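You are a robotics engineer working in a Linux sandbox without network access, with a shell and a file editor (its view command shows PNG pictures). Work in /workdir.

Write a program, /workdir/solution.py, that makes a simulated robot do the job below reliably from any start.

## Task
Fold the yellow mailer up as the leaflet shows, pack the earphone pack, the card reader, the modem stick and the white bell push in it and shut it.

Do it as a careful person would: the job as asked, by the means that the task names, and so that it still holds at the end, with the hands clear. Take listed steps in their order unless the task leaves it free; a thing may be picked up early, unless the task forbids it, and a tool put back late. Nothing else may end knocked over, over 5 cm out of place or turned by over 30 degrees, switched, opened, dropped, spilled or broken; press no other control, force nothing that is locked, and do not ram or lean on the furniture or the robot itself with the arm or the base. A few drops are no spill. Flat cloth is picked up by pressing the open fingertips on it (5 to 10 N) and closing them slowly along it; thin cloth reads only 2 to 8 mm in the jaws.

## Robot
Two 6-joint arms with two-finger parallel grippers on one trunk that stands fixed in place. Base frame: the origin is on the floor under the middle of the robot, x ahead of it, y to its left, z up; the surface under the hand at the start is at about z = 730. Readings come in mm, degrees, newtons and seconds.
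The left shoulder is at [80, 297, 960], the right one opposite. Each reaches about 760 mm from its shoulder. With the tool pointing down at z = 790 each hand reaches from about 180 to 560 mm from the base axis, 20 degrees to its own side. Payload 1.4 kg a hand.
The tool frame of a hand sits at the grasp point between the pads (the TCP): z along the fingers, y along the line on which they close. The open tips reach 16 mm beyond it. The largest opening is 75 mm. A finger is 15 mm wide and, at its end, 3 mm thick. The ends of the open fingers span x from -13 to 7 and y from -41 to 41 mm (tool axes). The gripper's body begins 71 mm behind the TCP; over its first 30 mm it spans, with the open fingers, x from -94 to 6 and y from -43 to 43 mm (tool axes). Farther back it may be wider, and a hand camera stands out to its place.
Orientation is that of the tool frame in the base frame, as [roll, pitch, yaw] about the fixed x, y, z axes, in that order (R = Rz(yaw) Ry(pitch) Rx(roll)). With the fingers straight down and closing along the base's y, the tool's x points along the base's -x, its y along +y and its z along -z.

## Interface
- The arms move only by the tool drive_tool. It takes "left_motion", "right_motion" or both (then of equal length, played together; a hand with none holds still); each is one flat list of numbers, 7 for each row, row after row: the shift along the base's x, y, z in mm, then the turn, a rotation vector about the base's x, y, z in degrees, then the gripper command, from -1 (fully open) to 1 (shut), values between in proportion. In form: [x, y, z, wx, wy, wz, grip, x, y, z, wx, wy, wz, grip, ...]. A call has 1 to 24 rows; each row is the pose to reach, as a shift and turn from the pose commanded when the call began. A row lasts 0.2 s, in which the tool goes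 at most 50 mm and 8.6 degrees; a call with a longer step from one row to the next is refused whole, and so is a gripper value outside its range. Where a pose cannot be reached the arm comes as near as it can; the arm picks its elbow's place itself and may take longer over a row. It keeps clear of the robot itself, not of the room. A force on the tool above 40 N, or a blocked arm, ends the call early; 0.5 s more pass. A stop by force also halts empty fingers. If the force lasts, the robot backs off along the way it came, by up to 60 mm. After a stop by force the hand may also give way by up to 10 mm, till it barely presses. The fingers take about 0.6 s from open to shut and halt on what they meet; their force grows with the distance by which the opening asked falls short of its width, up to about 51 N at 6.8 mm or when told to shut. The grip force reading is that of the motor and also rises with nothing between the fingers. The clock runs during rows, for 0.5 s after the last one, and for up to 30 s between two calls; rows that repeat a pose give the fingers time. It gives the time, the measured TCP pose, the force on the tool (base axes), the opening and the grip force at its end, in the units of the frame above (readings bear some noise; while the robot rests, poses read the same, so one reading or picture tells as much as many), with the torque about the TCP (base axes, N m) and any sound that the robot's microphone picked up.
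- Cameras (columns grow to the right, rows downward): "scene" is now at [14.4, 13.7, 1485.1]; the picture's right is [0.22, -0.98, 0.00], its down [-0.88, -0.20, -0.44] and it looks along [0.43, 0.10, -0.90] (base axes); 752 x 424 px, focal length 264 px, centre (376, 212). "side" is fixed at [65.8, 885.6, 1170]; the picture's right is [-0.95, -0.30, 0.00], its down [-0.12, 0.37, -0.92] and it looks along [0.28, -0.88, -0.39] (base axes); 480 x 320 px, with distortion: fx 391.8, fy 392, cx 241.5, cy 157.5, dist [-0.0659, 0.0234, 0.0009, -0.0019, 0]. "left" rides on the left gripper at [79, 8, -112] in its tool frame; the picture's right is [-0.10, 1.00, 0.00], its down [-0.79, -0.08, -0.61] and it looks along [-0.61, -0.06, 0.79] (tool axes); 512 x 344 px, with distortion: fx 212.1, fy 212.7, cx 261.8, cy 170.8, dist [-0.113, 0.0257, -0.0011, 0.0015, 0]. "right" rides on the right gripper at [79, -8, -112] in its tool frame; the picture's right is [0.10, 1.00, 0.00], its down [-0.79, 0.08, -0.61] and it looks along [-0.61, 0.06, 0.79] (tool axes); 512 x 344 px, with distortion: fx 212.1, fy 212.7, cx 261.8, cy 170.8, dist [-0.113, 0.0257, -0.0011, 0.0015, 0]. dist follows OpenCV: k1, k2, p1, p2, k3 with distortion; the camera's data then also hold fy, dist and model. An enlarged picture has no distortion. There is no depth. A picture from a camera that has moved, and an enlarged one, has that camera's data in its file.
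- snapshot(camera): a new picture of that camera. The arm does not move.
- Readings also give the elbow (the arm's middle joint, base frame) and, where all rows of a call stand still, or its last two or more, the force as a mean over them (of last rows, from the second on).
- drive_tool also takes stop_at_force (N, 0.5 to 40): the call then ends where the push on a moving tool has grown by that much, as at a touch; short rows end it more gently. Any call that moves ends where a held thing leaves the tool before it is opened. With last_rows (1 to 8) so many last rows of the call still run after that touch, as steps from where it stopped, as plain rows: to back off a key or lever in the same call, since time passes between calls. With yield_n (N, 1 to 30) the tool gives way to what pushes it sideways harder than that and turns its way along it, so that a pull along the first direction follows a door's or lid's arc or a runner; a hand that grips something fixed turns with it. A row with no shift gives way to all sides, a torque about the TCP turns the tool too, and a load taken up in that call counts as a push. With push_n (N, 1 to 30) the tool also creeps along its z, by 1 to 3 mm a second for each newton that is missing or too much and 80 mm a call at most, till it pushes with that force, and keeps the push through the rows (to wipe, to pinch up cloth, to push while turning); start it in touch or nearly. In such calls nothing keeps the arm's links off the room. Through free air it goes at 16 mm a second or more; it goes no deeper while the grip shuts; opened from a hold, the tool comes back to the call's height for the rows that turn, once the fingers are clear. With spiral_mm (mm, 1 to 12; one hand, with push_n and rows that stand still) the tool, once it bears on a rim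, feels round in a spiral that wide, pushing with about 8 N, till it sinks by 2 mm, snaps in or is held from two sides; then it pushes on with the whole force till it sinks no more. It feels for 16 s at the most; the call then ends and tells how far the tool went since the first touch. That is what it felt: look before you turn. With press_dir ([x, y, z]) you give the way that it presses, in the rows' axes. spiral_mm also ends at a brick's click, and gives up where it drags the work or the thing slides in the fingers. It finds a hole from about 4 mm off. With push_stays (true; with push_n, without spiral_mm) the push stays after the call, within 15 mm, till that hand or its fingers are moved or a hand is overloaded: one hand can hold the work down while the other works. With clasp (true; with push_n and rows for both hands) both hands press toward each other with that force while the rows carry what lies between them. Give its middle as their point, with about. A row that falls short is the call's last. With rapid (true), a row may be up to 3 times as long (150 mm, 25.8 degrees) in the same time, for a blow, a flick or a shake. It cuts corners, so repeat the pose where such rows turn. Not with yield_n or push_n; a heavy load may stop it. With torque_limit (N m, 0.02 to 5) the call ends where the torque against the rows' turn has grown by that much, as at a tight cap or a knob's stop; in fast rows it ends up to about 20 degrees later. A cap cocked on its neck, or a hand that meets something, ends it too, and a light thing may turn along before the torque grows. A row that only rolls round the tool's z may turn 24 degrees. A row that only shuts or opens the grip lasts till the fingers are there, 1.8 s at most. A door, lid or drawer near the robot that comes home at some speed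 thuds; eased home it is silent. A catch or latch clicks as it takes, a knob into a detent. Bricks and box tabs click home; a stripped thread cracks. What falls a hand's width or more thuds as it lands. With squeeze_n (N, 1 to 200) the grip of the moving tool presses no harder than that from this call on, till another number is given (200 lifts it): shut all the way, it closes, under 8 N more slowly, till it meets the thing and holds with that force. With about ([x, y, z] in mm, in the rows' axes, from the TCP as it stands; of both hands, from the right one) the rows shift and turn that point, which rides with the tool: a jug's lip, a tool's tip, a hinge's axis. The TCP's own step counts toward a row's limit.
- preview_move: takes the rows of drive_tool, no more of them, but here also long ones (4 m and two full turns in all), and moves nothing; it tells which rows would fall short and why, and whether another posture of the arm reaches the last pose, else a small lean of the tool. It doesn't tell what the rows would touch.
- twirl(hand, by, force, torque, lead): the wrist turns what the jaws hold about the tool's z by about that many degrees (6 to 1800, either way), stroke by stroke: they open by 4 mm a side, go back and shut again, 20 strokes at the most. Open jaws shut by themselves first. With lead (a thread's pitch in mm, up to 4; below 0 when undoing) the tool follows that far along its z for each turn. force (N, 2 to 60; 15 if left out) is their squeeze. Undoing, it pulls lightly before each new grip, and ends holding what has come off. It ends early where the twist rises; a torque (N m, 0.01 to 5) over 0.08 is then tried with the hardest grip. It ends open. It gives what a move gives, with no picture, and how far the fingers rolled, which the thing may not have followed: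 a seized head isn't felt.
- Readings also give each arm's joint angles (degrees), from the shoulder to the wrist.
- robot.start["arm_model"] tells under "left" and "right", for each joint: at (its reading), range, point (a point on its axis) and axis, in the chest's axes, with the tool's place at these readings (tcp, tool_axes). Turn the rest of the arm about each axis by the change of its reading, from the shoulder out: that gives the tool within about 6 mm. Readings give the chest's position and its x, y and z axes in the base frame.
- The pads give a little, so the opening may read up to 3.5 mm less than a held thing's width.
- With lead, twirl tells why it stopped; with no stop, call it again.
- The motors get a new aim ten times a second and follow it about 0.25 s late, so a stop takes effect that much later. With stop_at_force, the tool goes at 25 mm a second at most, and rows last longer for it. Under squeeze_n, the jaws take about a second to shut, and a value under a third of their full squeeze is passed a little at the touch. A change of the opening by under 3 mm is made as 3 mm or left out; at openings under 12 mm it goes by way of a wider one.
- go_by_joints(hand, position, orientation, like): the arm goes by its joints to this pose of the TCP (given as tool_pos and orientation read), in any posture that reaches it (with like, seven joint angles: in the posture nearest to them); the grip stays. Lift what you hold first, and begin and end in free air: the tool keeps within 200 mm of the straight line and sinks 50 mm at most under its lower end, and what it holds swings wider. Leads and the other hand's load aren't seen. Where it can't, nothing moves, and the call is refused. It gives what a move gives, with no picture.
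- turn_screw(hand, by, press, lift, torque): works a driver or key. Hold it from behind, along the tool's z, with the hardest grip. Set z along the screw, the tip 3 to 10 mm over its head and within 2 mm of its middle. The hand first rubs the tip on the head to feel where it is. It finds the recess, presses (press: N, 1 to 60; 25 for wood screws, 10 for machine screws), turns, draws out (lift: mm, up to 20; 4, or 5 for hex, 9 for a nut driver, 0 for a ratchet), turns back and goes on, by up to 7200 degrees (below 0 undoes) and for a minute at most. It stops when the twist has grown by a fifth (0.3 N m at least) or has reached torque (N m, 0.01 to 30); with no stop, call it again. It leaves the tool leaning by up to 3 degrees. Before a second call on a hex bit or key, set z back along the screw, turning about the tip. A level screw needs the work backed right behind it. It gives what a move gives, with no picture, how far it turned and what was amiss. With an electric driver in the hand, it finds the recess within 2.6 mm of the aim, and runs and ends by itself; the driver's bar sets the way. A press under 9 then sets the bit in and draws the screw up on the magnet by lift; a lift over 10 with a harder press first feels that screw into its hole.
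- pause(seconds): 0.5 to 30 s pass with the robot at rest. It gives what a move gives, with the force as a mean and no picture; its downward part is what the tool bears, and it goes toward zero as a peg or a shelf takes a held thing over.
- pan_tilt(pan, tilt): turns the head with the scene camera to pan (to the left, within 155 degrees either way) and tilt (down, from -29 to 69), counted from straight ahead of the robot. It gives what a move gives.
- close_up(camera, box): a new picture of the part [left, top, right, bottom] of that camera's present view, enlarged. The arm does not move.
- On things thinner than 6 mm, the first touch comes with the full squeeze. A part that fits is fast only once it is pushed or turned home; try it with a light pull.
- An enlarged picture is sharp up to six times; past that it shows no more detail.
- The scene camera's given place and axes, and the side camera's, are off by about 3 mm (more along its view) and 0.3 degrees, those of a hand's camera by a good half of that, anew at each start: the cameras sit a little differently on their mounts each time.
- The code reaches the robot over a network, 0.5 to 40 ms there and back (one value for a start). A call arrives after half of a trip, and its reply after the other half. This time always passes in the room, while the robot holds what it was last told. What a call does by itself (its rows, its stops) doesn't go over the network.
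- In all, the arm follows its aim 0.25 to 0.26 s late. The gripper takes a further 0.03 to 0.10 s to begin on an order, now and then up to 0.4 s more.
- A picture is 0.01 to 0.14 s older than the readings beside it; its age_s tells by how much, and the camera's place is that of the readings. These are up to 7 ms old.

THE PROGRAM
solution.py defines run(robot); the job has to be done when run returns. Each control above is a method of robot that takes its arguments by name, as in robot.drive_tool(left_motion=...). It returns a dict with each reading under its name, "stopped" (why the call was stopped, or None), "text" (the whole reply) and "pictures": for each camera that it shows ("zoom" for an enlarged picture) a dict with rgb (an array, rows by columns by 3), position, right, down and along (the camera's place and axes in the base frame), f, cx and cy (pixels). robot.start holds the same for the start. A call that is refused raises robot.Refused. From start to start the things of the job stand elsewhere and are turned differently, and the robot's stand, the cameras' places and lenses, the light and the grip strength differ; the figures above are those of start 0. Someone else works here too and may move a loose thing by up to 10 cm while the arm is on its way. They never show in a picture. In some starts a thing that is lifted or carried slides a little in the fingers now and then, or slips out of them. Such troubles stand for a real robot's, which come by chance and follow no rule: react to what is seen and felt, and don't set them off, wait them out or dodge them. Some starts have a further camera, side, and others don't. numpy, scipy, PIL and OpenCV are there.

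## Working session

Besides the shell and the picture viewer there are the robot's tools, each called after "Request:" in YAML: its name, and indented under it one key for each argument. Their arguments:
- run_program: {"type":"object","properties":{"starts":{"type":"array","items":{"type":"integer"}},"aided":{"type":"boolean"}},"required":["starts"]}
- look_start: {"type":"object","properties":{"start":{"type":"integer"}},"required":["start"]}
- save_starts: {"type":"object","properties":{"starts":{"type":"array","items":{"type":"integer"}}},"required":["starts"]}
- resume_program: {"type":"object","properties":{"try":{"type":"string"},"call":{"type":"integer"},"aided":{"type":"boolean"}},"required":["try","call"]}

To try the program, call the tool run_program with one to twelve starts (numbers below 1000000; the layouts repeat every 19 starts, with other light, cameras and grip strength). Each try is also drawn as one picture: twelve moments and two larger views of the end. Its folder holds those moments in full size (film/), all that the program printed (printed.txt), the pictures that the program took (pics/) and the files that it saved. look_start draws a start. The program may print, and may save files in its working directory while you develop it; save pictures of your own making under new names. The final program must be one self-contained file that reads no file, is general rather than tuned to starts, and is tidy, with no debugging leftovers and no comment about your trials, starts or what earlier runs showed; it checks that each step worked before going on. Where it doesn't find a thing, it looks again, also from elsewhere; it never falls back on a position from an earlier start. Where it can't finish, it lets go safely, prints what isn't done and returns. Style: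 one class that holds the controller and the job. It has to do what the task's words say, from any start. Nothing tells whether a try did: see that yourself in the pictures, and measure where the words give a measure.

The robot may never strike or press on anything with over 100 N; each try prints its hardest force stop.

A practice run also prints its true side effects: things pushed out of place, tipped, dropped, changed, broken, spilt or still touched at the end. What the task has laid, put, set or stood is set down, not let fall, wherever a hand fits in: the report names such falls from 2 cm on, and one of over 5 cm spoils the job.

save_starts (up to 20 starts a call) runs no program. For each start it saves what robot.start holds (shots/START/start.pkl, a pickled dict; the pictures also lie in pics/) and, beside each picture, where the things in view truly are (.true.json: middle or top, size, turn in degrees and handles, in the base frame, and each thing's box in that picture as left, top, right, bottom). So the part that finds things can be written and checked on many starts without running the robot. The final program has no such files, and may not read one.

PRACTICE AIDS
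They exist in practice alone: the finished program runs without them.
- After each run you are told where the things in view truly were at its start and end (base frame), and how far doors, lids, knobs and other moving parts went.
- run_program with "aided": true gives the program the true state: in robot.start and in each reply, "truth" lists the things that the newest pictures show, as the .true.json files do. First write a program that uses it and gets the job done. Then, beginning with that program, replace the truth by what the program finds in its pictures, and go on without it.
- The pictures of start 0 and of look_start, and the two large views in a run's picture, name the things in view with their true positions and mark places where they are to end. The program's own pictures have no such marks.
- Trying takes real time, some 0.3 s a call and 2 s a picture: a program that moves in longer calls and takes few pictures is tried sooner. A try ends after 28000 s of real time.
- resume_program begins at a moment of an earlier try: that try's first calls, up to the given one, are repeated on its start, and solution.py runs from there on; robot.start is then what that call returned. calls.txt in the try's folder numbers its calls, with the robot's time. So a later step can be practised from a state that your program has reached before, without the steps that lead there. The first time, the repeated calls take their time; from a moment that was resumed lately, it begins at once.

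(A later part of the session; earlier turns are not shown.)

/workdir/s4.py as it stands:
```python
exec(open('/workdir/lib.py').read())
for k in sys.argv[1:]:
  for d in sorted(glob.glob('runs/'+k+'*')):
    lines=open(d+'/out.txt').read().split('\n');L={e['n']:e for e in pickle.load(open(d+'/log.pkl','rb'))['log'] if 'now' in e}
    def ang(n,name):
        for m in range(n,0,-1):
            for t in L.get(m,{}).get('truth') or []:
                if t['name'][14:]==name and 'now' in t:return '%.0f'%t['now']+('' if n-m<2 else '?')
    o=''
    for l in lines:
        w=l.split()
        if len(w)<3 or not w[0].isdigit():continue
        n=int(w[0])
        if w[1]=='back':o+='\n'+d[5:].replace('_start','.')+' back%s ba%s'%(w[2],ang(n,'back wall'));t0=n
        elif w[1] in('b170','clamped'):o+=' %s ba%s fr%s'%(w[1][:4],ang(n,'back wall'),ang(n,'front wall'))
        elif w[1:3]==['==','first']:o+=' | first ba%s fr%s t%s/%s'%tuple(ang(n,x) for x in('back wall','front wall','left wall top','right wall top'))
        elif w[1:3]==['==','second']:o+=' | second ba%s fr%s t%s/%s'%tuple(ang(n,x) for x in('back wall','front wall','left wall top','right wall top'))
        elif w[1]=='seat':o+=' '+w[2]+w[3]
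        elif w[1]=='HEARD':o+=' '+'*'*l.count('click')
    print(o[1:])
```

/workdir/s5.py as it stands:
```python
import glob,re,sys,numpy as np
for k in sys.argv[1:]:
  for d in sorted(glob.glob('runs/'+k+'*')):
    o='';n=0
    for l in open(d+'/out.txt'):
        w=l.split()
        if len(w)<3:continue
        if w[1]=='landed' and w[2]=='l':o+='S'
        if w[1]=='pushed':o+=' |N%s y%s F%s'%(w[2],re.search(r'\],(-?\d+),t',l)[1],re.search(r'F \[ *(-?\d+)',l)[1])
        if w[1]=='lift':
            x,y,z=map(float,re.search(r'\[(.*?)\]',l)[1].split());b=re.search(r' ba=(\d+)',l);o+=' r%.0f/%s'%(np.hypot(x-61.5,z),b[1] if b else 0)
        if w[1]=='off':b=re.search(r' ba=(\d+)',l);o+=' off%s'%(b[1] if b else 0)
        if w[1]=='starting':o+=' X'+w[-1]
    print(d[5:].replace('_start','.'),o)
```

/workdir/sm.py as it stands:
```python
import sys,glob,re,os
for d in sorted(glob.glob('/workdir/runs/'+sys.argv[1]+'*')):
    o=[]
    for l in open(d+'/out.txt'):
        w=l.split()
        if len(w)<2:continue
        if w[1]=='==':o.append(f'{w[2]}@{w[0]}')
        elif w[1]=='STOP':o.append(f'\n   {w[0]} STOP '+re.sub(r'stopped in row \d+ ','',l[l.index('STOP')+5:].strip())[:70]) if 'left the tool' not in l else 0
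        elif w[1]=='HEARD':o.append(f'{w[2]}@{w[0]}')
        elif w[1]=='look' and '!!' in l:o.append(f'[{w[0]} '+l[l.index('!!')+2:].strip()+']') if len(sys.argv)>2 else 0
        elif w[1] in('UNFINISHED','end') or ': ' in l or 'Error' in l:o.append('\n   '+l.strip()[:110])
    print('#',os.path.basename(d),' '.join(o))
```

Request:
run_program:
  starts: [54,64,69,73,62,70,71,75,65,68]
  aided: true

```text
start 54: the program ran to its end; ended at 705 s after 488 calls; force stops 0; side effects: none; picture: runs/078_start54/film.png
truly, at the start (base frame, mm): yellow mailer middle [379.0, 16.0, 731.0], turned -122.0 degrees; earphone pack middle [562.0, -299.0, 738.0], turned -24.0 degrees; yellow mailer inside top [382.0, 14.0, 733.0], turned -122.0 degrees; card reader middle [449.0, -277.0, 738.0], turned -105.0 degrees; modem stick middle [435.0, 344.0, 738.0], turned -156.0 degrees; white bell push middle [458.0, 445.0, 739.0], turned 154.0 degrees; yellow mailer right outer wall middle [310.0, -94.0, 731.0], turned to 0.0 degrees (shut 90.0, open 0.0); yellow mailer left front ear middle [365.0, 169.0, 731.0], turned to -0.0 degrees (shut 90.0, open 0.0); yellow mailer right wall top middle [292.0, -124.0, 731.0], turned to 0.0 degrees (shut 90.0, open 0.0); yellow mailer right back ear middle [392.0, -136.0, 731.0], turned to 0.0 degrees (shut 90.0, open 0.0); yellow mailer right inner wall middle [274.0, -153.0, 731.0], turned to 0.0 degrees (shut 90.0, open 0.0); yellow mailer right front ear middle [236.0, -39.0, 731.0], turned to -0.0 degrees (shut 90.0, open 0.0); yellow mailer left outer wall middle [447.0, 127.0, 731.0], turned to 0.0 degrees (shut 90.0, open 0.0); yellow mailer left wall top middle [465.0, 157.0, 731.0], turned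 to 0.0 degrees (shut 90.0, open 0.0); yellow mailer front wall middle [300.0, 65.0, 731.0], turned to 0.0 degrees (shut 90.0, open 0.0); yellow mailer left inner wall middle [483.0, 186.0, 731.0], turned to 0.0 degrees (shut 90.0, open 0.0)
truly, at the end (base frame, mm): yellow mailer middle [409.0, 6.0, 731.0], turned -89.0 degrees; earphone pack middle [404.0, -39.0, 741.0], turned 91.0 degrees; yellow mailer inside top [413.0, 6.0, 733.0], turned -89.0 degrees; card reader middle [401.0, 43.0, 741.0], turned -90.0 degrees; modem stick middle [449.0, 50.0, 741.0], turned 93.0 degrees; white bell push middle [452.0, -40.0, 742.0], turned 88.0 degrees; yellow mailer left wall top middle [407.0, 101.0, 795.0], turned to 88.1 degrees (shut 90.0, open 0.0); yellow mailer left front ear middle [373.0, 101.0, 762.0], turned to 89.5 degrees (shut 90.0, open 0.0); yellow mailer left outer wall middle [407.0, 105.0, 763.0], turned to 89.6 degrees (shut 90.0, open 0.0); yellow mailer left inner wall middle [407.0, 98.0, 764.0], turned to 91.3 degrees (shut 90.0, open 0.0); yellow mailer right wall top middle [411.0, -89.0, 795.0], turned to 89.3 degrees (shut 90.0, open 0.0); yellow mailer right front ear middle [376.0, -89.0, 762.0], turned to 89.5 degrees (shut 90.0, open 0.0); yellow mailer left lid wing middle [408.0, 92.0, 769.0], turned to 93.5 degrees (shut 90.0, open 0.0); yellow mailer right outer wall middle [411.0, -92.0, 763.0], turned to 89.6 degrees (shut 90.0, open 0.0); yellow mailer left back ear middle [441.0, 102.0, 761.0], turned to 89.6 degrees (shut 90.0, open 0.0); yellow mailer right inner wall middle [411.0, -85.0, 764.0], turned to 90.1 degrees (shut 90.0, open 0.0)
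truly, parts that move: yellow mailer right outer wall turns from 90 (shut) to 0 (open) degrees: 0 at the start, 0 to 90.5 on the way, 89.6 at the end; yellow mailer left front ear turns from 90 (shut) to 0 (open) degrees: -0 at the start, -6.4 to 156.5 on the way, 89.5 at the end; yellow mailer right wall top turns from 90 (shut) to 0 (open) degrees: 0 at the start, -0.2 to 89.4 on the way, 89.3 at the end; yellow mailer right back ear turns from 90 (shut) to 0 (open) degrees: 0 at the start, -0.1 to 157.5 on the way, 89.5 at the end; yellow mailer right inner wall turns from 90 (shut) to 0 (open) degrees: 0 at the start, 0 to 99.7 on the way, 90.1 at the end; yellow mailer right front ear turns from 90 (shut) to 0 (open) degrees: -0 at the start, -6.4 to 161.6 on the way, 89.5 at the end; yellow mailer left outer wall turns from 90 (shut) to 0 (open) degrees: 0 at the start, -0.2 to 90.5 on the way, 89.6 at the end; yellow mailer left wall top turns from 90 (shut) to 0 (open) degrees: 0 at the start, -0.2 to 89.2 on the way, 88.1 at the end

start 64: the program ran to its end; ended at 921 s after 640 calls; force stops 0; side effects: none; picture: runs/078_start64/film.png
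truly, at the start (base frame, mm): yellow mailer middle [236.0, -48.0, 731.0], turned -115.0 degrees; earphone pack middle [321.0, -312.0, 738.0], turned -74.0 degrees; yellow mailer inside top [240.0, -50.0, 733.0], turned -115.0 degrees; card reader middle [200.0, -342.0, 738.0], turned -95.0 degrees; modem stick middle [410.0, 236.0, 738.0], turned 118.0 degrees; white bell push middle [465.0, 358.0, 739.0], turned 92.0 degrees; yellow mailer right lid wing middle [359.0, -225.0, 731.0], turned to 0.0 degrees (shut 90.0, open 0.0); yellow mailer right back ear middle [269.0, -197.0, 731.0], turned to 0.0 degrees (shut 90.0, open 0.0); yellow mailer lid middle [404.0, -125.0, 731.0], turned to -0.0 degrees (shut 90.0, open 0.0); yellow mailer back wall middle [321.0, -87.0, 731.0], turned to -0.0 degrees (shut 90.0, open 0.0); yellow mailer tuck flap middle [484.0, -161.0, 731.0], turned to -0.0 degrees (shut 90.0, open 0.0); yellow mailer right outer wall middle [182.0, -166.0, 731.0], turned to 0.0 degrees (shut 90.0, open 0.0); yellow mailer right wall top middle [168.0, -198.0, 731.0], turned to 0.0 degrees (shut 90.0, open 0.0); yellow mailer right inner wall middle [154.0, -229.0, 731.0], turned to 0.0 degrees (shut 90.0, open 0.0); yellow mailer left lid wing middle [451.0, -25.0, 731.0], turned to 0.0 degrees (shut 90.0, open 0.0); yellow mailer left back ear middle [371.0, 25.0, 731.0], turned to 0.0 degrees (shut 90.0, open 0.0)
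truly, at the end (base frame, mm): yellow mailer middle [418.0, 9.0, 731.0], turned -90.0 degrees; earphone pack middle [414.0, -23.0, 741.0], turned -90.0 degrees; yellow mailer inside top [422.0, 9.0, 733.0], turned -90.0 degrees; card reader middle [412.0, 48.0, 741.0], turned -91.0 degrees; modem stick middle [454.0, 58.0, 741.0], turned 97.0 degrees; white bell push middle [462.0, -31.0, 742.0], turned 90.0 degrees; yellow mailer left wall top middle [418.0, 104.0, 795.0], turned to 87.9 degrees (shut 90.0, open 0.0); yellow mailer left front ear middle [384.0, 104.0, 762.0], turned to 89.5 degrees (shut 90.0, open 0.0); yellow mailer left outer wall middle [418.0, 108.0, 763.0], turned to 89.6 degrees (shut 90.0, open 0.0); yellow mailer left inner wall middle [418.0, 101.0, 764.0], turned to 91.4 degrees (shut 90.0, open 0.0); yellow mailer right wall top middle [418.0, -86.0, 795.0], turned to 89.6 degrees (shut 90.0, open 0.0); yellow mailer right front ear middle [383.0, -86.0, 762.0], turned to 89.5 degrees (shut 90.0, open 0.0); yellow mailer left lid wing middle [418.0, 94.0, 769.0], turned to 94.6 degrees (shut 90.0, open 0.0); yellow mailer right outer wall middle [418.0, -89.0, 763.0], turned to 89.6 degrees (shut 90.0, open 0.0); yellow mailer left back ear middle [452.0, 104.0, 761.0], turned to 89.6 degrees (shut 90.0, open 0.0); yellow mailer right inner wall middle [418.0, -82.0, 764.0], turned to 89.8 degrees (shut 90.0, open 0.0)
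truly, parts that move: yellow mailer right lid wing turns from 90 (shut) to 0 (open) degrees: 0 at the start, 0 to 161.1 on the way, 95 at the end; yellow mailer right back ear turns from 90 (shut) to 0 (open) degrees: 0 at the start, -1.4 to 154.1 on the way, 89.5 at the end; yellow mailer lid turns from 90 (shut) to 0 (open) degrees: -0 at the start, -4.8 to 91 on the way, 91 at the end; yellow mailer back wall turns from 90 (shut) to 0 (open) degrees: -0 at the start, -0 to 91.2 on the way, 91.2 at the end; yellow mailer tuck flap turns from 90 (shut) to 0 (open) degrees: -0 at the start, -4.6 to 117.4 on the way, 88.6 at the end; yellow mailer right outer wall turns from 90 (shut) to 0 (open) degrees: 0 at the start, -0.1 to 90.6 on the way, 89.6 at the end; yellow mailer right wall top turns from 90 (shut) to 0 (open) degrees: 0 at the start, -0.7 to 89.9 on the way, 89.6 at the end; yellow mailer right inner wall turns from 90 (shut) to 0 (open) degrees: 0 at the start, -0.9 to 100.1 on the way, 89.8 at the end

start 69: the program ran to its end; ended at 695 s after 462 calls; force stops 0; side effects: none; picture: runs/078_start69/film.png
truly, at the start (base frame, mm): yellow mailer middle [413.0, 63.0, 731.0], turned -72.0 degrees; earphone pack middle [655.0, -254.0, 738.0], turned -98.0 degrees; yellow mailer inside top [416.0, 64.0, 733.0], turned -72.0 degrees; card reader middle [517.0, -279.0, 738.0], turned -123.0 degrees; modem stick middle [415.0, 426.0, 738.0], turned -120.0 degrees; white bell push middle [542.0, 350.0, 739.0], turned 95.0 degrees; yellow mailer right front ear middle [364.0, -82.0, 731.0], turned to -0.0 degrees (shut 90.0, open 0.0); yellow mailer left wall top middle [361.0, 219.0, 731.0], turned to 0.0 degrees (shut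 90.0, open 0.0); yellow mailer left outer wall middle [372.0, 186.0, 731.0], turned to 0.0 degrees (shut 90.0, open 0.0); yellow mailer left inner wall middle [351.0, 252.0, 731.0], turned to 0.0 degrees (shut 90.0, open 0.0); yellow mailer left front ear middle [287.0, 150.0, 731.0], turned to -0.0 degrees (shut 90.0, open 0.0); yellow mailer front wall middle [325.0, 34.0, 731.0], turned to 0.0 degrees (shut 90.0, open 0.0); yellow mailer right outer wall middle [453.0, -61.0, 731.0], turned to 0.0 degrees (shut 90.0, open 0.0); yellow mailer right wall top middle [464.0, -94.0, 731.0], turned to 0.0 degrees (shut 90.0, open 0.0); yellow mailer right inner wall middle [475.0, -127.0, 731.0], turned to 0.0 degrees (shut 90.0, open 0.0); yellow mailer left back ear middle [462.0, 207.0, 731.0], turned to 0.0 degrees (shut 90.0, open 0.0)
truly, at the end (base frame, mm): yellow mailer middle [405.0, -2.0, 731.0], turned -89.0 degrees; earphone pack middle [402.0, -42.0, 741.0], turned -92.0 degrees; yellow mailer inside top [409.0, -2.0, 733.0], turned -89.0 degrees; card reader middle [398.0, 32.0, 741.0], turned -91.0 degrees; modem stick middle [443.0, 46.0, 741.0], turned 94.0 degrees; white bell push middle [445.0, -46.0, 742.0], turned 93.0 degrees; yellow mailer left wall top middle [404.0, 94.0, 795.0], turned to 88.8 degrees (shut 90.0, open 0.0); yellow mailer left front ear middle [369.0, 93.0, 762.0], turned to 89.5 degrees (shut 90.0, open 0.0); yellow mailer right wall top middle [407.0, -97.0, 795.0], turned to 87.8 degrees (shut 90.0, open 0.0); yellow mailer left outer wall middle [404.0, 97.0, 763.0], turned to 89.6 degrees (shut 90.0, open 0.0); yellow mailer right front ear middle [372.0, -97.0, 762.0], turned to 89.5 degrees (shut 90.0, open 0.0);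 yellow mailer left inner wall middle [404.0, 90.0, 764.0], turned to 90.5 degrees (shut 90.0, open 0.0); yellow mailer right outer wall middle [407.0, -100.0, 763.0], turned to 89.6 degrees (shut 90.0, open 0.0); yellow mailer left lid wing middle [404.0, 83.0, 770.0], turned to 95.5 degrees (shut 90.0, open 0.0); yellow mailer right inner wall middle [407.0, -93.0, 764.0], turned to 91.5 degrees (shut 90.0, open 0.0); yellow mailer left back ear middle [437.0, 94.0, 761.0], turned to 89.6 degrees (shut 90.0, open 0.0)
truly, parts that move: yellow mailer right front ear turns from 90 (shut) to 0 (open) degrees: -0 at the start, -8.2 to 161.6 on the way, 89.5 at the end; yellow mailer left wall top turns from 90 (shut) to 0 (open) degrees: 0 at the start, -0.2 to 89.7 on the way, 88.8 at the end; yellow mailer left outer wall turns from 90 (shut) to 0 (open) degrees: 0 at the start, 0 to 90.8 on the way, 89.6 at the end; yellow mailer left inner wall turns from 90 (shut) to 0 (open) degrees: 0 at the start, 0 to 110.7 on the way, 90.5 at the end; yellow mailer left front ear turns from 90 (shut) to 0 (open) degrees: -0 at the start, -8.2 to 162.2 on the way, 89.5 at the end; yellow mailer front wall turns from 90 (shut) to 0 (open) degrees: 0 at the start, 0 to 138.8 on the way, 89.3 at the end; yellow mailer right outer wall turns from 90 (shut) to 0 (open) degrees: 0 at the start, -0.1 to 90.6 on the way, 89.6 at the end; yellow mailer right wall top turns from 90 (shut) to 0 (open) degrees: 0 at the start, -0.2 to 90.7 on the way, 87.8 at the end

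start 73: the program ran to its end; ended at 904 s after 580 calls; force stops 0; side effects: none; picture: runs/078_start73/film.png
truly, at the start (base frame, mm): yellow mailer middle [379.0, 16.0, 731.0], turned -122.0 degrees; earphone pack middle [562.0, -299.0, 738.0], turned -24.0 degrees; yellow mailer inside top [382.0, 14.0, 733.0], turned -122.0 degrees; card reader middle [449.0, -277.0, 738.0], turned -105.0 degrees; modem stick middle [435.0, 344.0, 738.0], turned -156.0 degrees; white bell push middle [458.0, 445.0, 739.0], turned 154.0 degrees; yellow mailer left front ear middle [365.0, 169.0, 731.0], turned to -0.0 degrees (shut 90.0, open 0.0); yellow mailer left outer wall middle [447.0, 127.0, 731.0], turned to 0.0 degrees (shut 90.0, open 0.0); yellow mailer left wall top middle [465.0, 157.0, 731.0], turned to 0.0 degrees (shut 90.0, open 0.0); yellow mailer front wall middle [300.0, 65.0, 731.0], turned to 0.0 degrees (shut 90.0, open 0.0); yellow mailer left inner wall middle [483.0, 186.0, 731.0], turned to 0.0 degrees (shut 90.0, open 0.0); yellow mailer left back ear middle [521.0, 72.0, 731.0], turned to 0.0 degrees (shut 90.0, open 0.0); yellow mailer back wall middle [458.0, -33.0, 731.0], turned to -0.0 degrees (shut 90.0, open 0.0); yellow mailer right front ear middle [236.0, -39.0, 731.0], turned to -0.0 degrees (shut 90.0, open 0.0); yellow mailer right outer wall middle [310.0, -94.0, 731.0], turned to 0.0 degrees (shut 90.0, open 0.0); yellow mailer left lid wing middle [594.0, 13.0, 731.0], turned to 0.0 degrees (shut 90.0, open 0.0)
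truly, at the end (base frame, mm): yellow mailer middle [403.0, 9.0, 731.0], turned -89.0 degrees; earphone pack middle [399.0, -34.0, 741.0], turned 92.0 degrees; yellow mailer inside top [407.0, 9.0, 733.0], turned -89.0 degrees; card reader middle [398.0, 48.0, 741.0], turned -90.0 degrees; modem stick middle [443.0, 57.0, 741.0], turned 94.0 degrees; white bell push middle [446.0, -34.0, 742.0], turned 90.0 degrees; yellow mailer left wall top middle [401.0, 104.0, 795.0], turned to 87.7 degrees (shut 90.0, open 0.0); yellow mailer left front ear middle [367.0, 103.0, 762.0], turned to 89.5 degrees (shut 90.0, open 0.0); yellow mailer left outer wall middle [401.0, 107.0, 763.0], turned to 89.6 degrees (shut 90.0, open 0.0); yellow mailer right wall top middle [405.0, -87.0, 794.0], turned to 90.5 degrees (shut 90.0, open 0.0); yellow mailer right front ear middle [370.0, -87.0, 762.0], turned to 89.5 degrees (shut 90.0, open 0.0); yellow mailer left inner wall middle [401.0, 100.0, 764.0], turned to 91.6 degrees (shut 90.0, open 0.0); yellow mailer left lid wing middle [401.0, 93.0, 769.0], turned to 95.4 degrees (shut 90.0, open 0.0); yellow mailer right outer wall middle [405.0, -90.0, 763.0], turned to 89.6 degrees (shut 90.0, open 0.0); yellow mailer left back ear middle [434.0, 104.0, 761.0], turned to 89.6 degrees (shut 90.0, open 0.0); yellow mailer right inner wall middle [405.0, -83.0, 763.0], turned to 88.8 degrees (shut 90.0, open 0.0)
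truly, parts that move: yellow mailer left front ear turns from 90 (shut) to 0 (open) degrees: -0 at the start, -6.6 to 159.2 on the way, 89.5 at the end; yellow mailer left outer wall turns from 90 (shut) to 0 (open) degrees: 0 at the start, -0.1 to 91.5 on the way, 89.6 at the end; yellow mailer left wall top turns from 90 (shut) to 0 (open) degrees: 0 at the start, -0.2 to 88.9 on the way, 87.7 at the end; yellow mailer front wall turns from 90 (shut) to 0 (open) degrees: 0 at the start, 0 to 138 on the way, 89.2 at the end; yellow mailer left inner wall turns from 90 (shut) to 0 (open) degrees: 0 at the start, 0 to 113.8 on the way, 91.6 at the end; yellow mailer left back ear turns from 90 (shut) to 0 (open) degrees: 0 at the start, -1.3 to 150 on the way, 89.6 at the end; yellow mailer back wall turns from 90 (shut) to 0 (open) degrees: -0 at the start, -0 to 91.2 on the way, 91.2 at the end; yellow mailer right front ear turns from 90 (shut) to 0 (open) degrees: -0 at the start, -6.6 to 160.5 on the way, 89.5 at the end

start 62: the program ran to its end; ended at 974 s after 638 calls; force stops 0; side effects: none; picture: runs/078_start62/film.png
truly, at the start (base frame, mm): yellow mailer middle [239.0, -113.0, 731.0], turned -128.0 degrees; earphone pack middle [518.0, -387.0, 738.0], turned 145.0 degrees; yellow mailer inside top [242.0, -115.0, 733.0], turned -128.0 degrees; card reader middle [185.0, -451.0, 738.0], turned 27.0 degrees; modem stick middle [391.0, 305.0, 738.0], turned -120.0 degrees; white bell push middle [287.0, 239.0, 739.0], turned -66.0 degrees; yellow mailer right lid wing middle [317.0, -314.0, 731.0], turned to 0.0 degrees (shut 90.0, open 0.0); yellow mailer right back ear middle [236.0, -266.0, 731.0], turned to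 0.0 degrees (shut 90.0, open 0.0); yellow mailer back wall middle [312.0, -171.0, 731.0], turned to -0.0 degrees (shut 90.0, open 0.0); yellow mailer lid middle [384.0, -227.0, 731.0], turned to -0.0 degrees (shut 90.0, open 0.0); yellow mailer right outer wall middle [159.0, -215.0, 731.0], turned to 0.0 degrees (shut 90.0, open 0.0); yellow mailer left front ear middle [243.0, 40.0, 731.0], turned to -0.0 degrees (shut 90.0, open 0.0); yellow mailer left outer wall middle [320.0, -11.0, 731.0], turned to 0.0 degrees (shut 90.0, open 0.0); yellow mailer right wall top middle [137.0, -243.0, 731.0], turned to 0.0 degrees (shut 90.0, open 0.0); yellow mailer left wall top middle [341.0, 17.0, 731.0], turned to 0.0 degrees (shut 90.0, open 0.0); yellow mailer tuck flap middle [453.0, -281.0, 731.0], turned to -0.0 degrees (shut 90.0, open 0.0)
truly, at the end (base frame, mm): yellow mailer middle [420.0, -1.0, 731.0], turned -90.0 degrees; earphone pack middle [412.0, -43.0, 741.0], turned -90.0 degrees; yellow mailer inside top [424.0, -1.0, 733.0], turned -90.0 degrees; card reader middle [414.0, 38.0, 741.0], turned 90.0 degrees; modem stick middle [457.0, 45.0, 741.0], turned 97.0 degrees; white bell push middle [458.0, -48.0, 742.0], turned -86.0 degrees; yellow mailer right wall top middle [420.0, -96.0, 794.0], turned to 91.0 degrees (shut 90.0, open 0.0); yellow mailer right front ear middle [385.0, -96.0, 762.0], turned to 89.6 degrees (shut 90.0, open 0.0); yellow mailer left wall top middle [420.0, 94.0, 795.0], turned to 87.5 degrees (shut 90.0, open 0.0); yellow mailer left front ear middle [386.0, 94.0, 762.0], turned to 89.5 degrees (shut 90.0, open 0.0); yellow mailer right outer wall middle [420.0, -100.0, 763.0], turned to 89.6 degrees (shut 90.0, open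 0.0); yellow mailer right inner wall middle [420.0, -92.0, 763.0], turned to 88.3 degrees (shut 90.0, open 0.0); yellow mailer left outer wall middle [420.0, 97.0, 763.0], turned to 89.6 degrees (shut 90.0, open 0.0); yellow mailer right lid wing middle [420.0, -86.0, 769.0], turned to 95.8 degrees (shut 90.0, open 0.0); yellow mailer left inner wall middle [420.0, 90.0, 764.0], turned to 91.9 degrees (shut 90.0, open 0.0); yellow mailer left lid wing middle [421.0, 84.0, 769.0], turned to 95.3 degrees (shut 90.0, open 0.0)
truly, parts that move: yellow mailer right lid wing turns from 90 (shut) to 0 (open) degrees: 0 at the start, 0 to 163.7 on the way, 95.8 at the end; yellow mailer right back ear turns from 90 (shut) to 0 (open) degrees: 0 at the start, -3.3 to 156.3 on the way, 89.6 at the end; yellow mailer back wall turns from 90 (shut) to 0 (open) degrees: -0 at the start, -0 to 91.2 on the way, 91.2 at the end; yellow mailer lid turns from 90 (shut) to 0 (open) degrees: -0 at the start, -4.9 to 91 on the way, 91 at the end; yellow mailer right outer wall turns from 90 (shut) to 0 (open) degrees: 0 at the start, -0.2 to 90.6 on the way, 89.6 at the end; yellow mailer left front ear turns from 90 (shut) to 0 (open) degrees: -0 at the start, -5.8 to 158.1 on the way, 89.5 at the end; yellow mailer left outer wall turns from 90 (shut) to 0 (open) degrees: 0 at the start, -0.2 to 90.5 on the way, 89.6 at the end; yellow mailer right wall top turns from 90 (shut) to 0 (open) degrees: 0 at the start, -0.8 to 92.7 on the way, 91 at the end

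start 70: the program ran to its end; ended at 706 s after 462 calls; force stops 0; side effects: none; picture: runs/078_start70/film.png
truly, at the start (base frame, mm): yellow mailer middle [453.0, -25.0, 731.0], turned -63.0 degrees; earphone pack middle [639.0, -379.0, 738.0], turned -67.0 degrees; yellow mailer inside top [457.0, -23.0, 733.0], turned -63.0 degrees; card reader middle [541.0, -305.0, 738.0], turned 97.0 degrees; modem stick middle [498.0, 336.0, 738.0], turned 15.0 degrees; white bell push middle [698.0, 233.0, 739.0], turned 11.0 degrees; yellow mailer left inner wall middle [364.0, 153.0, 731.0], turned to 0.0 degrees (shut 90.0, open 0.0); yellow mailer left wall top middle [379.0, 123.0, 731.0], turned to 0.0 degrees (shut 90.0, open 0.0); yellow mailer right front ear middle [426.0, -175.0, 731.0], turned to -0.0 degrees (shut 90.0, open 0.0); yellow mailer left front ear middle [316.0, 44.0, 731.0], turned to -0.0 degrees (shut 90.0, open 0.0); yellow mailer left outer wall middle [395.0, 92.0, 731.0], turned to 0.0 degrees (shut 90.0, open 0.0); yellow mailer front wall middle [370.0, -66.0, 731.0], turned to 0.0 degrees (shut 90.0, open 0.0); yellow mailer right outer wall middle [511.0, -141.0, 731.0], turned to 0.0 degrees (shut 90.0, open 0.0); yellow mailer left back ear middle [480.0, 126.0, 731.0], turned to 0.0 degrees (shut 90.0, open 0.0); yellow mailer right wall top middle [527.0, -172.0, 731.0], turned to 0.0 degrees (shut 90.0, open 0.0); yellow mailer right inner wall middle [542.0, -203.0, 731.0], turned to 0.0 degrees (shut 90.0, open 0.0)
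truly, at the end (base frame, mm): yellow mailer middle [413.0, -4.0, 731.0], turned -91.0 degrees; earphone pack middle [405.0, -33.0, 741.0], turned -89.0 degrees; yellow mailer inside top [417.0, -4.0, 733.0], turned -91.0 degrees; card reader middle [407.0, 28.0, 741.0], turned 90.0 degrees; modem stick middle [451.0, 40.0, 741.0], turned -94.0 degrees; white bell push middle [451.0, -44.0, 742.0], turned -84.0 degrees; yellow mailer right wall top middle [412.0, -99.0, 795.0], turned to 88.9 degrees (shut 90.0, open 0.0); yellow mailer right front ear middle [377.0, -99.0, 762.0], turned to 89.5 degrees (shut 90.0, open 0.0); yellow mailer left wall top middle [415.0, 91.0, 795.0], turned to 89.0 degrees (shut 90.0, open 0.0); yellow mailer left front ear middle [380.0, 92.0, 762.0], turned to 89.5 degrees (shut 90.0, open 0.0); yellow mailer right outer wall middle [412.0, -103.0, 763.0], turned to 89.6 degrees (shut 90.0, open 0.0); yellow mailer right inner wall middle [412.0, -96.0, 764.0], turned to 90.5 degrees (shut 90.0, open 0.0); yellow mailer left outer wall middle [415.0, 94.0, 763.0], turned to 89.6 degrees (shut 90.0, open 0.0); yellow mailer right lid wing middle [412.0, -88.0, 769.0], turned to 96.6 degrees (shut 90.0, open 0.0); yellow mailer left inner wall middle [415.0, 87.0, 764.0], turned to 90.4 degrees (shut 90.0, open 0.0); yellow mailer right back ear middle [445.0, -100.0, 761.0], turned to 89.6 degrees (shut 90.0, open 0.0)
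truly, parts that move: yellow mailer left inner wall turns from 90 (shut) to 0 (open) degrees: 0 at the start, 0 to 110.7 on the way, 90.4 at the end; yellow mailer left wall top turns from 90 (shut) to 0 (open) degrees: 0 at the start, -0.2 to 90.5 on the way, 89 at the end; yellow mailer right front ear turns from 90 (shut) to 0 (open) degrees: -0 at the start, -7.9 to 164.2 on the way, 89.5 at the end; yellow mailer left front ear turns from 90 (shut) to 0 (open) degrees: -0 at the start, -7.9 to 157.8 on the way, 89.5 at the end; yellow mailer left outer wall turns from 90 (shut) to 0 (open) degrees: 0 at the start, -0.1 to 90.7 on the way, 89.6 at the end; yellow mailer front wall turns from 90 (shut) to 0 (open) degrees: 0 at the start, 0 to 138.7 on the way, 89.2 at the end; yellow mailer right outer wall turns from 90 (shut) to 0 (open) degrees: 0 at the start, -0.1 to 90.6 on the way, 89.6 at the end; yellow mailer left back ear turns from 90 (shut) to 0 (open) degrees: 0 at the start, -1.4 to 151.1 on the way, 89.6 at the end

start 71: the program ran to its end; ended at 903 s after 610 calls; force stops 1, the hardest at 40 N; side effects: none; picture: runs/078_start71/film.png
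truly, at the start (base frame, mm): yellow mailer middle [384.0, -153.0, 731.0], turned -124.0 degrees; earphone pack middle [453.0, -464.0, 738.0], turned -166.0 degrees; yellow mailer inside top [388.0, -155.0, 733.0], turned -124.0 degrees; card reader middle [362.0, -412.0, 738.0], turned -163.0 degrees; modem stick middle [512.0, 214.0, 738.0], turned 164.0 degrees; white bell push middle [391.0, 333.0, 739.0], turned -91.0 degrees; yellow mailer right outer wall middle [311.0, -260.0, 731.0], turned to 0.0 degrees (shut 90.0, open 0.0); yellow mailer right wall top middle [291.0, -289.0, 731.0], turned to 0.0 degrees (shut 90.0, open 0.0); yellow mailer right inner wall middle [272.0, -317.0, 731.0], turned to 0.0 degrees (shut 90.0, open 0.0); yellow mailer right front ear middle [240.0, -202.0, 731.0], turned to -0.0 degrees (shut 90.0, open 0.0); yellow mailer right back ear middle [391.0, -306.0, 731.0], turned to 0.0 degrees (shut 90.0, open 0.0); yellow mailer front wall middle [308.0, -100.0, 731.0], turned to 0.0 degrees (shut 90.0, open 0.0); yellow mailer back wall middle [461.0, -205.0, 731.0], turned to -0.0 degrees (shut 90.0, open 0.0); yellow mailer right lid wing middle [475.0, -349.0, 731.0], turned to 0.0 degrees (shut 90.0, open 0.0); yellow mailer lid middle [537.0, -257.0, 731.0], turned to -0.0 degrees (shut 90.0, open 0.0); yellow mailer left outer wall middle [458.0, -45.0, 731.0], turned to 0.0 degrees (shut 90.0, open 0.0)
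truly, at the end (base frame, mm): yellow mailer middle [410.0, 5.0, 731.0], turned -90.0 degrees; earphone pack middle [403.0, -32.0, 741.0], turned -91.0 degrees; yellow mailer inside top [414.0, 5.0, 733.0], turned -90.0 degrees; card reader middle [403.0, 40.0, 741.0], turned 88.0 degrees; modem stick middle [449.0, 51.0, 741.0], turned 93.0 degrees; white bell push middle [450.0, -40.0, 742.0], turned -90.0 degrees; yellow mailer left wall top middle [410.0, 101.0, 795.0], turned to 87.7 degrees (shut 90.0, open 0.0); yellow mailer right wall top middle [409.0, -90.0, 795.0], turned to 90.3 degrees (shut 90.0, open 0.0); yellow mailer left front ear middle [376.0, 101.0, 762.0], turned to 89.5 degrees (shut 90.0, open 0.0); yellow mailer left outer wall middle [410.0, 104.0, 763.0], turned to 89.6 degrees (shut 90.0, open 0.0); yellow mailer right outer wall middle [409.0, -93.0, 763.0], turned to 89.6 degrees (shut 90.0, open 0.0); yellow mailer left inner wall middle [410.0, 97.0, 764.0], turned to 91.7 degrees (shut 90.0, open 0.0); yellow mailer right inner wall middle [409.0, -86.0, 763.0], turned to 89.0 degrees (shut 90.0, open 0.0); yellow mailer left lid wing middle [410.0, 90.0, 769.0], turned to 95.1 degrees (shut 90.0, open 0.0); yellow mailer right lid wing middle [409.0, -78.0, 769.0], turned to 98.1 degrees (shut 90.0, open 0.0); yellow mailer left back ear middle [444.0, 100.0, 761.0], turned to 89.6 degrees (shut 90.0, open 0.0)
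truly, parts that move: yellow mailer right outer wall turns from 90 (shut) to 0 (open) degrees: 0 at the start, -0.1 to 90.5 on the way, 89.6 at the end; yellow mailer right wall top turns from 90 (shut) to 0 (open) degrees: 0 at the start, -0.2 to 90.4 on the way, 90.3 at the end; yellow mailer right inner wall turns from 90 (shut) to 0 (open) degrees: 0 at the start, 0 to 99.8 on the way, 89 at the end; yellow mailer right front ear turns from 90 (shut) to 0 (open) degrees: -0 at the start, -4.9 to 160 on the way, 89.6 at the end; yellow mailer right back ear turns from 90 (shut) to 0 (open) degrees: 0 at the start, -3.5 to 161 on the way, 89.5 at the end; yellow mailer front wall turns from 90 (shut) to 0 (open) degrees: 0 at the start, -0.3 to 137.2 on the way, 89.2 at the end; yellow mailer back wall turns from 90 (shut) to 0 (open) degrees: -0 at the start, -0 to 91.2 on the way, 91.2 at the end; yellow mailer right lid wing turns from 90 (shut) to 0 (open) degrees: 0 at the start, 0 to 166.4 on the way, 98.1 at the end

start 75: the program ran to its end; ended at 847 s after 553 calls; force stops 1, the hardest at 40 N; side effects: none; picture: runs/078_start75/film.png
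truly, at the start (base frame, mm): yellow mailer middle [261.0, -26.0, 731.0], turned -103.0 degrees; earphone pack middle [531.0, -455.0, 738.0], turned -124.0 degrees; yellow mailer inside top [265.0, -26.0, 733.0], turned -103.0 degrees; card reader middle [540.0, -300.0, 738.0], turned 71.0 degrees; modem stick middle [444.0, 311.0, 738.0], turned 130.0 degrees; white bell push middle [278.0, 375.0, 739.0], turned -13.0 degrees; yellow mailer left outer wall middle [290.0, 101.0, 731.0], turned to 0.0 degrees (shut 90.0, open 0.0); yellow mailer left wall top middle [298.0, 135.0, 731.0], turned to 0.0 degrees (shut 90.0, open 0.0); yellow mailer left back ear middle [378.0, 73.0, 731.0], turned to 0.0 degrees (shut 90.0, open 0.0); yellow mailer left inner wall middle [305.0, 169.0, 731.0], turned to 0.0 degrees (shut 90.0, open 0.0); yellow mailer right back ear middle [323.0, -165.0, 731.0], turned to 0.0 degrees (shut 90.0, open 0.0); yellow mailer right lid wing middle [417.0, -175.0, 731.0], turned to 0.0 degrees (shut 90.0, open 0.0); yellow mailer left front ear middle [199.0, 114.0, 731.0], turned to -0.0 degrees (shut 90.0, open 0.0); yellow mailer back wall middle [352.0, -46.0, 731.0], turned to -0.0 degrees (shut 90.0, open 0.0); yellow mailer left lid wing middle [466.0, 40.0, 731.0], turned to 0.0 degrees (shut 90.0, open 0.0); yellow mailer right wall top middle [224.0, -186.0, 731.0], turned to 0.0 degrees (shut 90.0, open 0.0)
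truly, at the end (base frame, mm): yellow mailer middle [417.0, 9.0, 731.0], turned -91.0 degrees; earphone pack middle [410.0, -26.0, 741.0], turned -93.0 degrees; yellow mailer inside top [421.0, 9.0, 733.0], turned -91.0 degrees; card reader middle [413.0, 47.0, 741.0], turned 86.0 degrees; modem stick middle [457.0, 53.0, 741.0], turned 91.0 degrees; white bell push middle [456.0, -35.0, 742.0], turned -98.0 degrees; yellow mailer left wall top middle [418.0, 104.0, 795.0], turned to 88.0 degrees (shut 90.0, open 0.0); yellow mailer left front ear middle [383.0, 104.0, 762.0], turned to 89.5 degrees (shut 90.0, open 0.0); yellow mailer left outer wall middle [418.0, 107.0, 763.0], turned to 89.6 degrees (shut 90.0, open 0.0); yellow mailer right wall top middle [416.0, -86.0, 795.0], turned to 89.3 degrees (shut 90.0, open 0.0); yellow mailer right front ear middle [381.0, -86.0, 762.0], turned to 89.5 degrees (shut 90.0, open 0.0); yellow mailer left inner wall middle [418.0, 100.0, 764.0], turned to 91.3 degrees (shut 90.0, open 0.0); yellow mailer right outer wall middle [416.0, -90.0, 763.0], turned to 89.6 degrees (shut 90.0, open 0.0); yellow mailer left lid wing middle [418.0, 91.0, 769.0], turned to 100.8 degrees (shut 90.0, open 0.0); yellow mailer right inner wall middle [416.0, -83.0, 764.0], turned to 90.0 degrees (shut 90.0, open 0.0); yellow mailer left back ear middle [451.0, 104.0, 761.0], turned to 89.6 degrees (shut 90.0, open 0.0)
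truly, parts that move: yellow mailer left outer wall turns from 90 (shut) to 0 (open) degrees: 0 at the start, -0.2 to 90.5 on the way, 89.6 at the end; yellow mailer left wall top turns from 90 (shut) to 0 (open) degrees: 0 at the start, -0.2 to 89.1 on the way, 88 at the end; yellow mailer left back ear turns from 90 (shut) to 0 (open) degrees: 0 at the start, -1.4 to 151 on the way, 89.6 at the end; yellow mailer left inner wall turns from 90 (shut) to 0 (open) degrees: 0 at the start, 0 to 109.8 on the way, 91.3 at the end; yellow mailer right back ear turns from 90 (shut) to 0 (open) degrees: 0 at the start, -1.4 to 160.6 on the way, 89.5 at the end; yellow mailer right lid wing turns from 90 (shut) to 0 (open) degrees: 0 at the start, 0 to 163.8 on the way, 96.6 at the end; yellow mailer left front ear turns from 90 (shut) to 0 (open) degrees: -0 at the start, -8 to 156.6 on the way, 89.5 at the end; yellow mailer back wall turns from 90 (shut) to 0 (open) degrees: -0 at the start, -0 to 91.2 on the way, 91 at the end

start 65: the program ran to its end; ended at 841 s after 579 calls; force stops 0; side effects: none; picture: runs/078_start65/film.png
truly, at the start (base frame, mm): yellow mailer middle [277.0, 9.0, 731.0], turned -113.0 degrees; earphone pack middle [411.0, -306.0, 738.0], turned -142.0 degrees; yellow mailer inside top [280.0, 8.0, 733.0], turned -113.0 degrees; card reader middle [295.0, -327.0, 738.0], turned -126.0 degrees; modem stick middle [587.0, 292.0, 738.0], turned 151.0 degrees; white bell push middle [393.0, 301.0, 739.0], turned 152.0 degrees; yellow mailer left outer wall middle [328.0, 129.0, 731.0], turned to 0.0 degrees (shut 90.0, open 0.0); yellow mailer right back ear middle [313.0, -139.0, 731.0], turned to 0.0 degrees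 (shut 90.0, open 0.0); yellow mailer left wall top middle [342.0, 161.0, 731.0], turned to 0.0 degrees (shut 90.0, open 0.0); yellow mailer right outer wall middle [226.0, -110.0, 731.0], turned to 0.0 degrees (shut 90.0, open 0.0); yellow mailer left front ear middle [241.0, 158.0, 731.0], turned to -0.0 degrees (shut 90.0, open 0.0); yellow mailer back wall middle [362.0, -28.0, 731.0], turned to -0.0 degrees (shut 90.0, open 0.0); yellow mailer left inner wall middle [355.0, 192.0, 731.0], turned to 0.0 degrees (shut 90.0, open 0.0); yellow mailer left back ear middle [409.0, 86.0, 731.0], turned to 0.0 degrees (shut 90.0, open 0.0); yellow mailer right lid wing middle [404.0, -165.0, 731.0], turned to 0.0 degrees (shut 90.0, open 0.0); yellow mailer right wall top middle [212.0, -142.0, 731.0], turned to 0.0 degrees (shut 90.0, open 0.0)
truly, at the end (base frame, mm): yellow mailer middle [399.0, 1.0, 731.0], turned -89.0 degrees; earphone pack middle [393.0, -32.0, 741.0], turned -89.0 degrees; yellow mailer inside top [403.0, 1.0, 733.0], turned -89.0 degrees; card reader middle [393.0, 43.0, 741.0], turned -86.0 degrees; modem stick middle [439.0, 43.0, 741.0], turned 95.0 degrees; white bell push middle [441.0, -41.0, 742.0], turned 87.0 degrees; yellow mailer left wall top middle [396.0, 96.0, 795.0], turned to 88.4 degrees (shut 90.0, open 0.0); yellow mailer right wall top middle [401.0, -94.0, 795.0], turned to 89.4 degrees (shut 90.0, open 0.0); yellow mailer left front ear middle [362.0, 95.0, 762.0], turned to 89.5 degrees (shut 90.0, open 0.0); yellow mailer right front ear middle [367.0, -95.0, 762.0], turned to 89.5 degrees (shut 90.0, open 0.0); yellow mailer left outer wall middle [396.0, 99.0, 763.0], turned to 89.6 degrees (shut 90.0, open 0.0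); yellow mailer right outer wall middle [401.0, -98.0, 763.0], turned to 89.6 degrees (shut 90.0, open 0.0); yellow mailer left inner wall middle [396.0, 92.0, 764.0], turned to 90.9 degrees (shut 90.0, open 0.0); yellow mailer left lid wing middle [397.0, 86.0, 769.0], turned to 95.1 degrees (shut 90.0, open 0.0); yellow mailer right inner wall middle [401.0, -90.0, 764.0], turned to 90.0 degrees (shut 90.0, open 0.0); yellow mailer left back ear middle [430.0, 97.0, 761.0], turned to 89.6 degrees (shut 90.0, open 0.0)
truly, parts that move: yellow mailer left outer wall turns from 90 (shut) to 0 (open) degrees: 0 at the start, -0.2 to 90.6 on the way, 89.6 at the end; yellow mailer right back ear turns from 90 (shut) to 0 (open) degrees: 0 at the start, -3.6 to 159.7 on the way, 89.5 at the end; yellow mailer left wall top turns from 90 (shut) to 0 (open) degrees: 0 at the start, -0.2 to 89.5 on the way, 88.4 at the end; yellow mailer right outer wall turns from 90 (shut) to 0 (open) degrees: 0 at the start, -0.8 to 90.5 on the way, 89.6 at the end; yellow mailer left front ear turns from 90 (shut) to 0 (open) degrees: -0 at the start, -6.1 to 159.9 on the way, 89.5 at the end; yellow mailer back wall turns from 90 (shut) to 0 (open) degrees: -0 at the start, -0 to 91.2 on the way, 91.2 at the end; yellow mailer left inner wall turns from 90 (shut) to 0 (open) degrees: 0 at the start, 0 to 110.6 on the way, 90.9 at the end; yellow mailer left back ear turns from 90 (shut) to 0 (open) degrees: 0 at the start, -1.1 to 149.6 on the way, 89.6 at the end

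start 68: the program ran to its end; ended at 871 s after 560 calls; force stops 0; side effects: none; picture: runs/078_start68/film.png
truly, at the start (base frame, mm): yellow mailer middle [320.0, 154.0, 731.0], turned -102.0 degrees; earphone pack middle [459.0, -227.0, 738.0], turned 88.0 degrees; yellow mailer inside top [324.0, 153.0, 733.0], turned -102.0 degrees; card reader middle [497.0, -76.0, 738.0], turned -167.0 degrees; modem stick middle [529.0, 350.0, 738.0], turned 179.0 degrees; white bell push middle [459.0, 457.0, 739.0], turned -100.0 degrees; yellow mailer left outer wall middle [347.0, 281.0, 731.0], turned to 0.0 degrees (shut 90.0, open 0.0); yellow mailer left wall top middle [355.0, 315.0, 731.0], turned to 0.0 degrees (shut 90.0, open 0.0); yellow mailer left inner wall middle [362.0, 348.0, 731.0], turned to 0.0 degrees (shut 90.0, open 0.0); yellow mailer left back ear middle [436.0, 254.0, 731.0], turned to 0.0 degrees (shut 90.0, open 0.0); yellow mailer left front ear middle [256.0, 292.0, 731.0], turned to -0.0 degrees (shut 90.0, open 0.0); yellow mailer back wall middle [411.0, 134.0, 731.0], turned to -0.0 degrees (shut 90.0, open 0.0); yellow mailer left lid wing middle [525.0, 223.0, 731.0], turned to 0.0 degrees (shut 90.0, open 0.0); yellow mailer right inner wall middle [279.0, -41.0, 731.0], turned to 0.0 degrees (shut 90.0, open 0.0); yellow mailer right wall top middle [286.0, -8.0, 731.0], turned to 0.0 degrees (shut 90.0, open 0.0); yellow mailer front wall middle [230.0, 173.0, 731.0], turned to 0.0 degrees (shut 90.0, open 0.0)
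truly, at the end (base frame, mm): yellow mailer middle [413.0, 6.0, 731.0], turned -90.0 degrees; earphone pack middle [408.0, -31.0, 741.0], turned 89.0 degrees; yellow mailer inside top [417.0, 6.0, 733.0], turned -90.0 degrees; card reader middle [410.0, 40.0, 741.0], turned -90.0 degrees; modem stick middle [452.0, 53.0, 741.0], turned 91.0 degrees; white bell push middle [457.0, -43.0, 742.0], turned 90.0 degrees; yellow mailer left wall top middle [414.0, 101.0, 795.0], turned to 88.1 degrees (shut 90.0, open 0.0); yellow mailer left front ear middle [379.0, 101.0, 762.0], turned to 89.5 degrees (shut 90.0, open 0.0); yellow mailer left outer wall middle [414.0, 105.0, 763.0], turned to 89.6 degrees (shut 90.0, open 0.0); yellow mailer right wall top middle [413.0, -89.0, 794.0], turned to 91.6 degrees (shut 90.0, open 0.0); yellow mailer right front ear middle [379.0, -89.0, 762.0], turned to 89.5 degrees (shut 90.0, open 0.0); yellow mailer left inner wall middle [414.0, 98.0, 764.0], turned to 91.2 degrees (shut 90.0, open 0.0); yellow mailer right outer wall middle [413.0, -92.0, 763.0], turned to 89.6 degrees (shut 90.0, open 0.0); yellow mailer left lid wing middle [414.0, 90.0, 769.0], turned to 97.9 degrees (shut 90.0, open 0.0); yellow mailer right inner wall middle [413.0, -85.0, 763.0], turned to 87.8 degrees (shut 90.0, open 0.0); yellow mailer left back ear middle [447.0, 101.0, 761.0], turned to 89.6 degrees (shut 90.0, open 0.0)
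truly, parts that move: yellow mailer left outer wall turns from 90 (shut) to 0 (open) degrees: 0 at the start, 0 to 92.1 on the way, 89.6 at the end; yellow mailer left wall top turns from 90 (shut) to 0 (open) degrees: 0 at the start, -0.2 to 89.4 on the way, 88.1 at the end; yellow mailer left inner wall turns from 90 (shut) to 0 (open) degrees: 0 at the start, 0 to 119 on the way, 91.2 at the end; yellow mailer left back ear turns from 90 (shut) to 0 (open) degrees: 0 at the start, -0.7 to 149.2 on the way, 89.6 at the end; yellow mailer left front ear turns from 90 (shut) to 0 (open) degrees: -0 at the start, -3.7 to 157.6 on the way, 89.5 at the end; yellow mailer back wall turns from 90 (shut) to 0 (open) degrees: -0 at the start, -0 to 91.2 on the way, 91.1 at the end; yellow mailer left lid wing turns from 90 (shut) to 0 (open) degrees: 0 at the start, -0.6 to 166 on the way, 97.9 at the end; yellow mailer right inner wall turns from 90 (shut) to 0 (open) degrees: 0 at the start, 0 to 110.6 on the way, 87.8 at the end
```

```bash
cd /workdir; mkdir -p old/src078 && cp src/*.py old/src078/; python3 sm.py 078 | sed -E 's/ \[[0-9]+( [lr][bf]ea=[-0-9/]+)+\]//g; s/ (s[0-6]|slid|wings|flap|started)@[0-9]+//g' | grep -v " end t" | cut -c1-190; python3 s4.py 078 | sed -E 's/ backr.*first//; s/ ba[0-9?]+ fr[0-9?]+//2'; python3 s5.py 078; python3 -W ignore leaf.py 078 | cut -c1-8,50-
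```

```text
# 078_start54 first@230 click,@241 second@241 click,@247 
   307 packing the white bell push: the white bell push is out of reach 
   315 packing the white bell push: the white bell push is out of reach 
   323 packing the white bell push: the white bell push is out of reach 
# 078_start62 
   146 starting the walls: the edge slipped off the finger first@324 second@334 click,@351 click,@396 
   485 packing the card reader: it has slipped in the fingers 
# 078_start64 
   193 starting the walls: the edge slipped off the finger 
   211 starting the walls: the edge slipped off the finger first@386 click,@395 second@397 click,@403 
   515 packing the earphone pack: the fingers closed beside the earphone pack 
# 078_start65 
   72 setting the white bell push aside: stopped in row 4 (left hand): the held thing left the tool; the commande 
   165 starting the walls: the edge slipped off the finger first@344 click,@353 second@355 click,@361 
   385 packing the modem stick: stopped in row 4 (left hand): the held thing left the tool; the commanded pose is 
# 078_start68 
   72 setting the card reader aside: stopped in row 4 (right hand): the held thing left the tool; the commanded p first@283 second@294 click,@307 click,@350 
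# 078_start69 first@232 second@243 click,@249 click,@258 
# 078_start70 
   50 starting the walls: the edge slipped off the finger 
   67 starting the walls: the edge slipped off the finger first@235 second@245 click,@251 click,@258 
# 078_start71 
   111 starting the walls: the edge slipped off the finger 
   132 starting the walls: the edge slipped off the finger 
   150 STOP (right hand): the force on the tool passed its limit at 40 N (the re [ 
   150 starting the walls: stopped in row 4 (right hand): the force on the tool passed its limit at 40 N (the rea 
   171 starting the walls: the edge slipped off the finger 
   190 starting the walls: the edge slipped off the finger first@385 click,@394 second@396 click,@404 
# 078_start73 first@231 second@241 click,@252 first@334 second@339 click,@345 
   378 packing the modem stick: the fingers closed beside the modem stick thud@394 
   395 packing the modem stick: stopped in row 1 (left hand): the held thing left the tool; the commanded pose is 
# 078_start75 
   53 setting the modem stick aside: stopped in row 4 (left hand): the held thing left the tool; the commanded po 
   113 starting the walls: the edge slipped off the finger 
   151 STOP (left hand): the force on the tool passed its limit at 40 N (the rea [ 
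   151 starting the walls: stopped in row 3 (left hand): the force on the tool passed its limit at 40 N (the read first@338 second@348 click,@350 click,@357 
078.54 ba85 fr91 t70/-0? ** | second t70/81 ** 12l
078.62 ba83 fr91 t69/-0? | second t71/70 12l ** 12r 13l 13r 13l 13r ** 14l
078.64 ba86 fr91 t70/-0? ** | second t71/80 ** 12l
078.65 ba89 fr91 t70/-0? ** | second t70/80 ** 12l
078.68 ba83 fr91 t62/-0? | second t61/70 12l ** 12r 13l 13r 13l 13r ** 14l
078.69 ba86 fr91 t70/-0? | second t71/68 ** 12l ** 12r
078.70 ba83 fr91 t70/-0? | second t71/69 ** 12l ** 12r
078.71 ba87 fr91 t70/-0? ** | second t70/81 ** 12l
078.73 ba88 fr90 t40?/92 | second t66/92 ** 12l 
078.75 ba86 fr91 t71/-0? | second t72/70 ** 12l ** 12r
078.54  |N14 y-32 F-12 r178/13 r180/33 off8
078.62 SSS |N14 y-41 F-13 r180/13 r168/1 Xfinger |N16 y-44 F-12 r176/15 r176/33 off10
078.64 SSSSSS |N14 y-39 F-7 r179/14 r170/4 Xfinger |N16 y-40 F-11 r168/23 Xfinger |N13 y-41 F-10 r181/17 r175/34 off12
078.65 SSSS |N14 y-41 F-4 r177/14 r170/1 Xfinger |N16 y-42 F-11 r177/16 r173/33 off12
078.68 S |N14 y-32 F-9 r180/14 r174/4 off4
078.69  |N13 y18 F-12 r180/12 r181/29 off6
078.70  |N14 y27 F-9 r181/14 r172/4 Xfinger |N15 y27 F-11 r179/18 r170/40 Xfinger
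078.71 S |N14 y-36 F-11 r177/13 r167/0 Xfinger |N16 y-37 F-5 r124/0 Xfinger |N13 y-38 F-5 r178/13 Xone |N14 y-40 F-11 r176/13 r166/0 Xfinger |N16 y-41 F-13 r175/14 r165/42 Xfinger
078.73  |N14 y-32 F-13 r177/13 r180/33 off9
078.75 SSS |N14 y-41 F-5 r180/12 r167/0 Xfinger |N16 y-44 F-14 r175/15 r176/33 off18 Xone
078 54 r..12 started@ 99 
078 62 r.18 started@ 192 
078 64 r..270 started@ 256 
078 65 r.216 started@ 211 
078 68 r.376 started@ 152 
078 69 r.256 started@ 101 Traceback (most recent call last):
  File "/workdir/leaf.py", line 21, in <module>
    ok=np.isfinite(e0)&(np.abs(e0-np.nanmedian(e0))<45);c=np.polyfit(ys[ok],e0[ok],1)
                                                          ~~~~~~~~~~^^^^^^^^^^^^^^^^^
    raise TypeError("expected non-empty vector for x")
TypeError: expected non-empty vector for x
```

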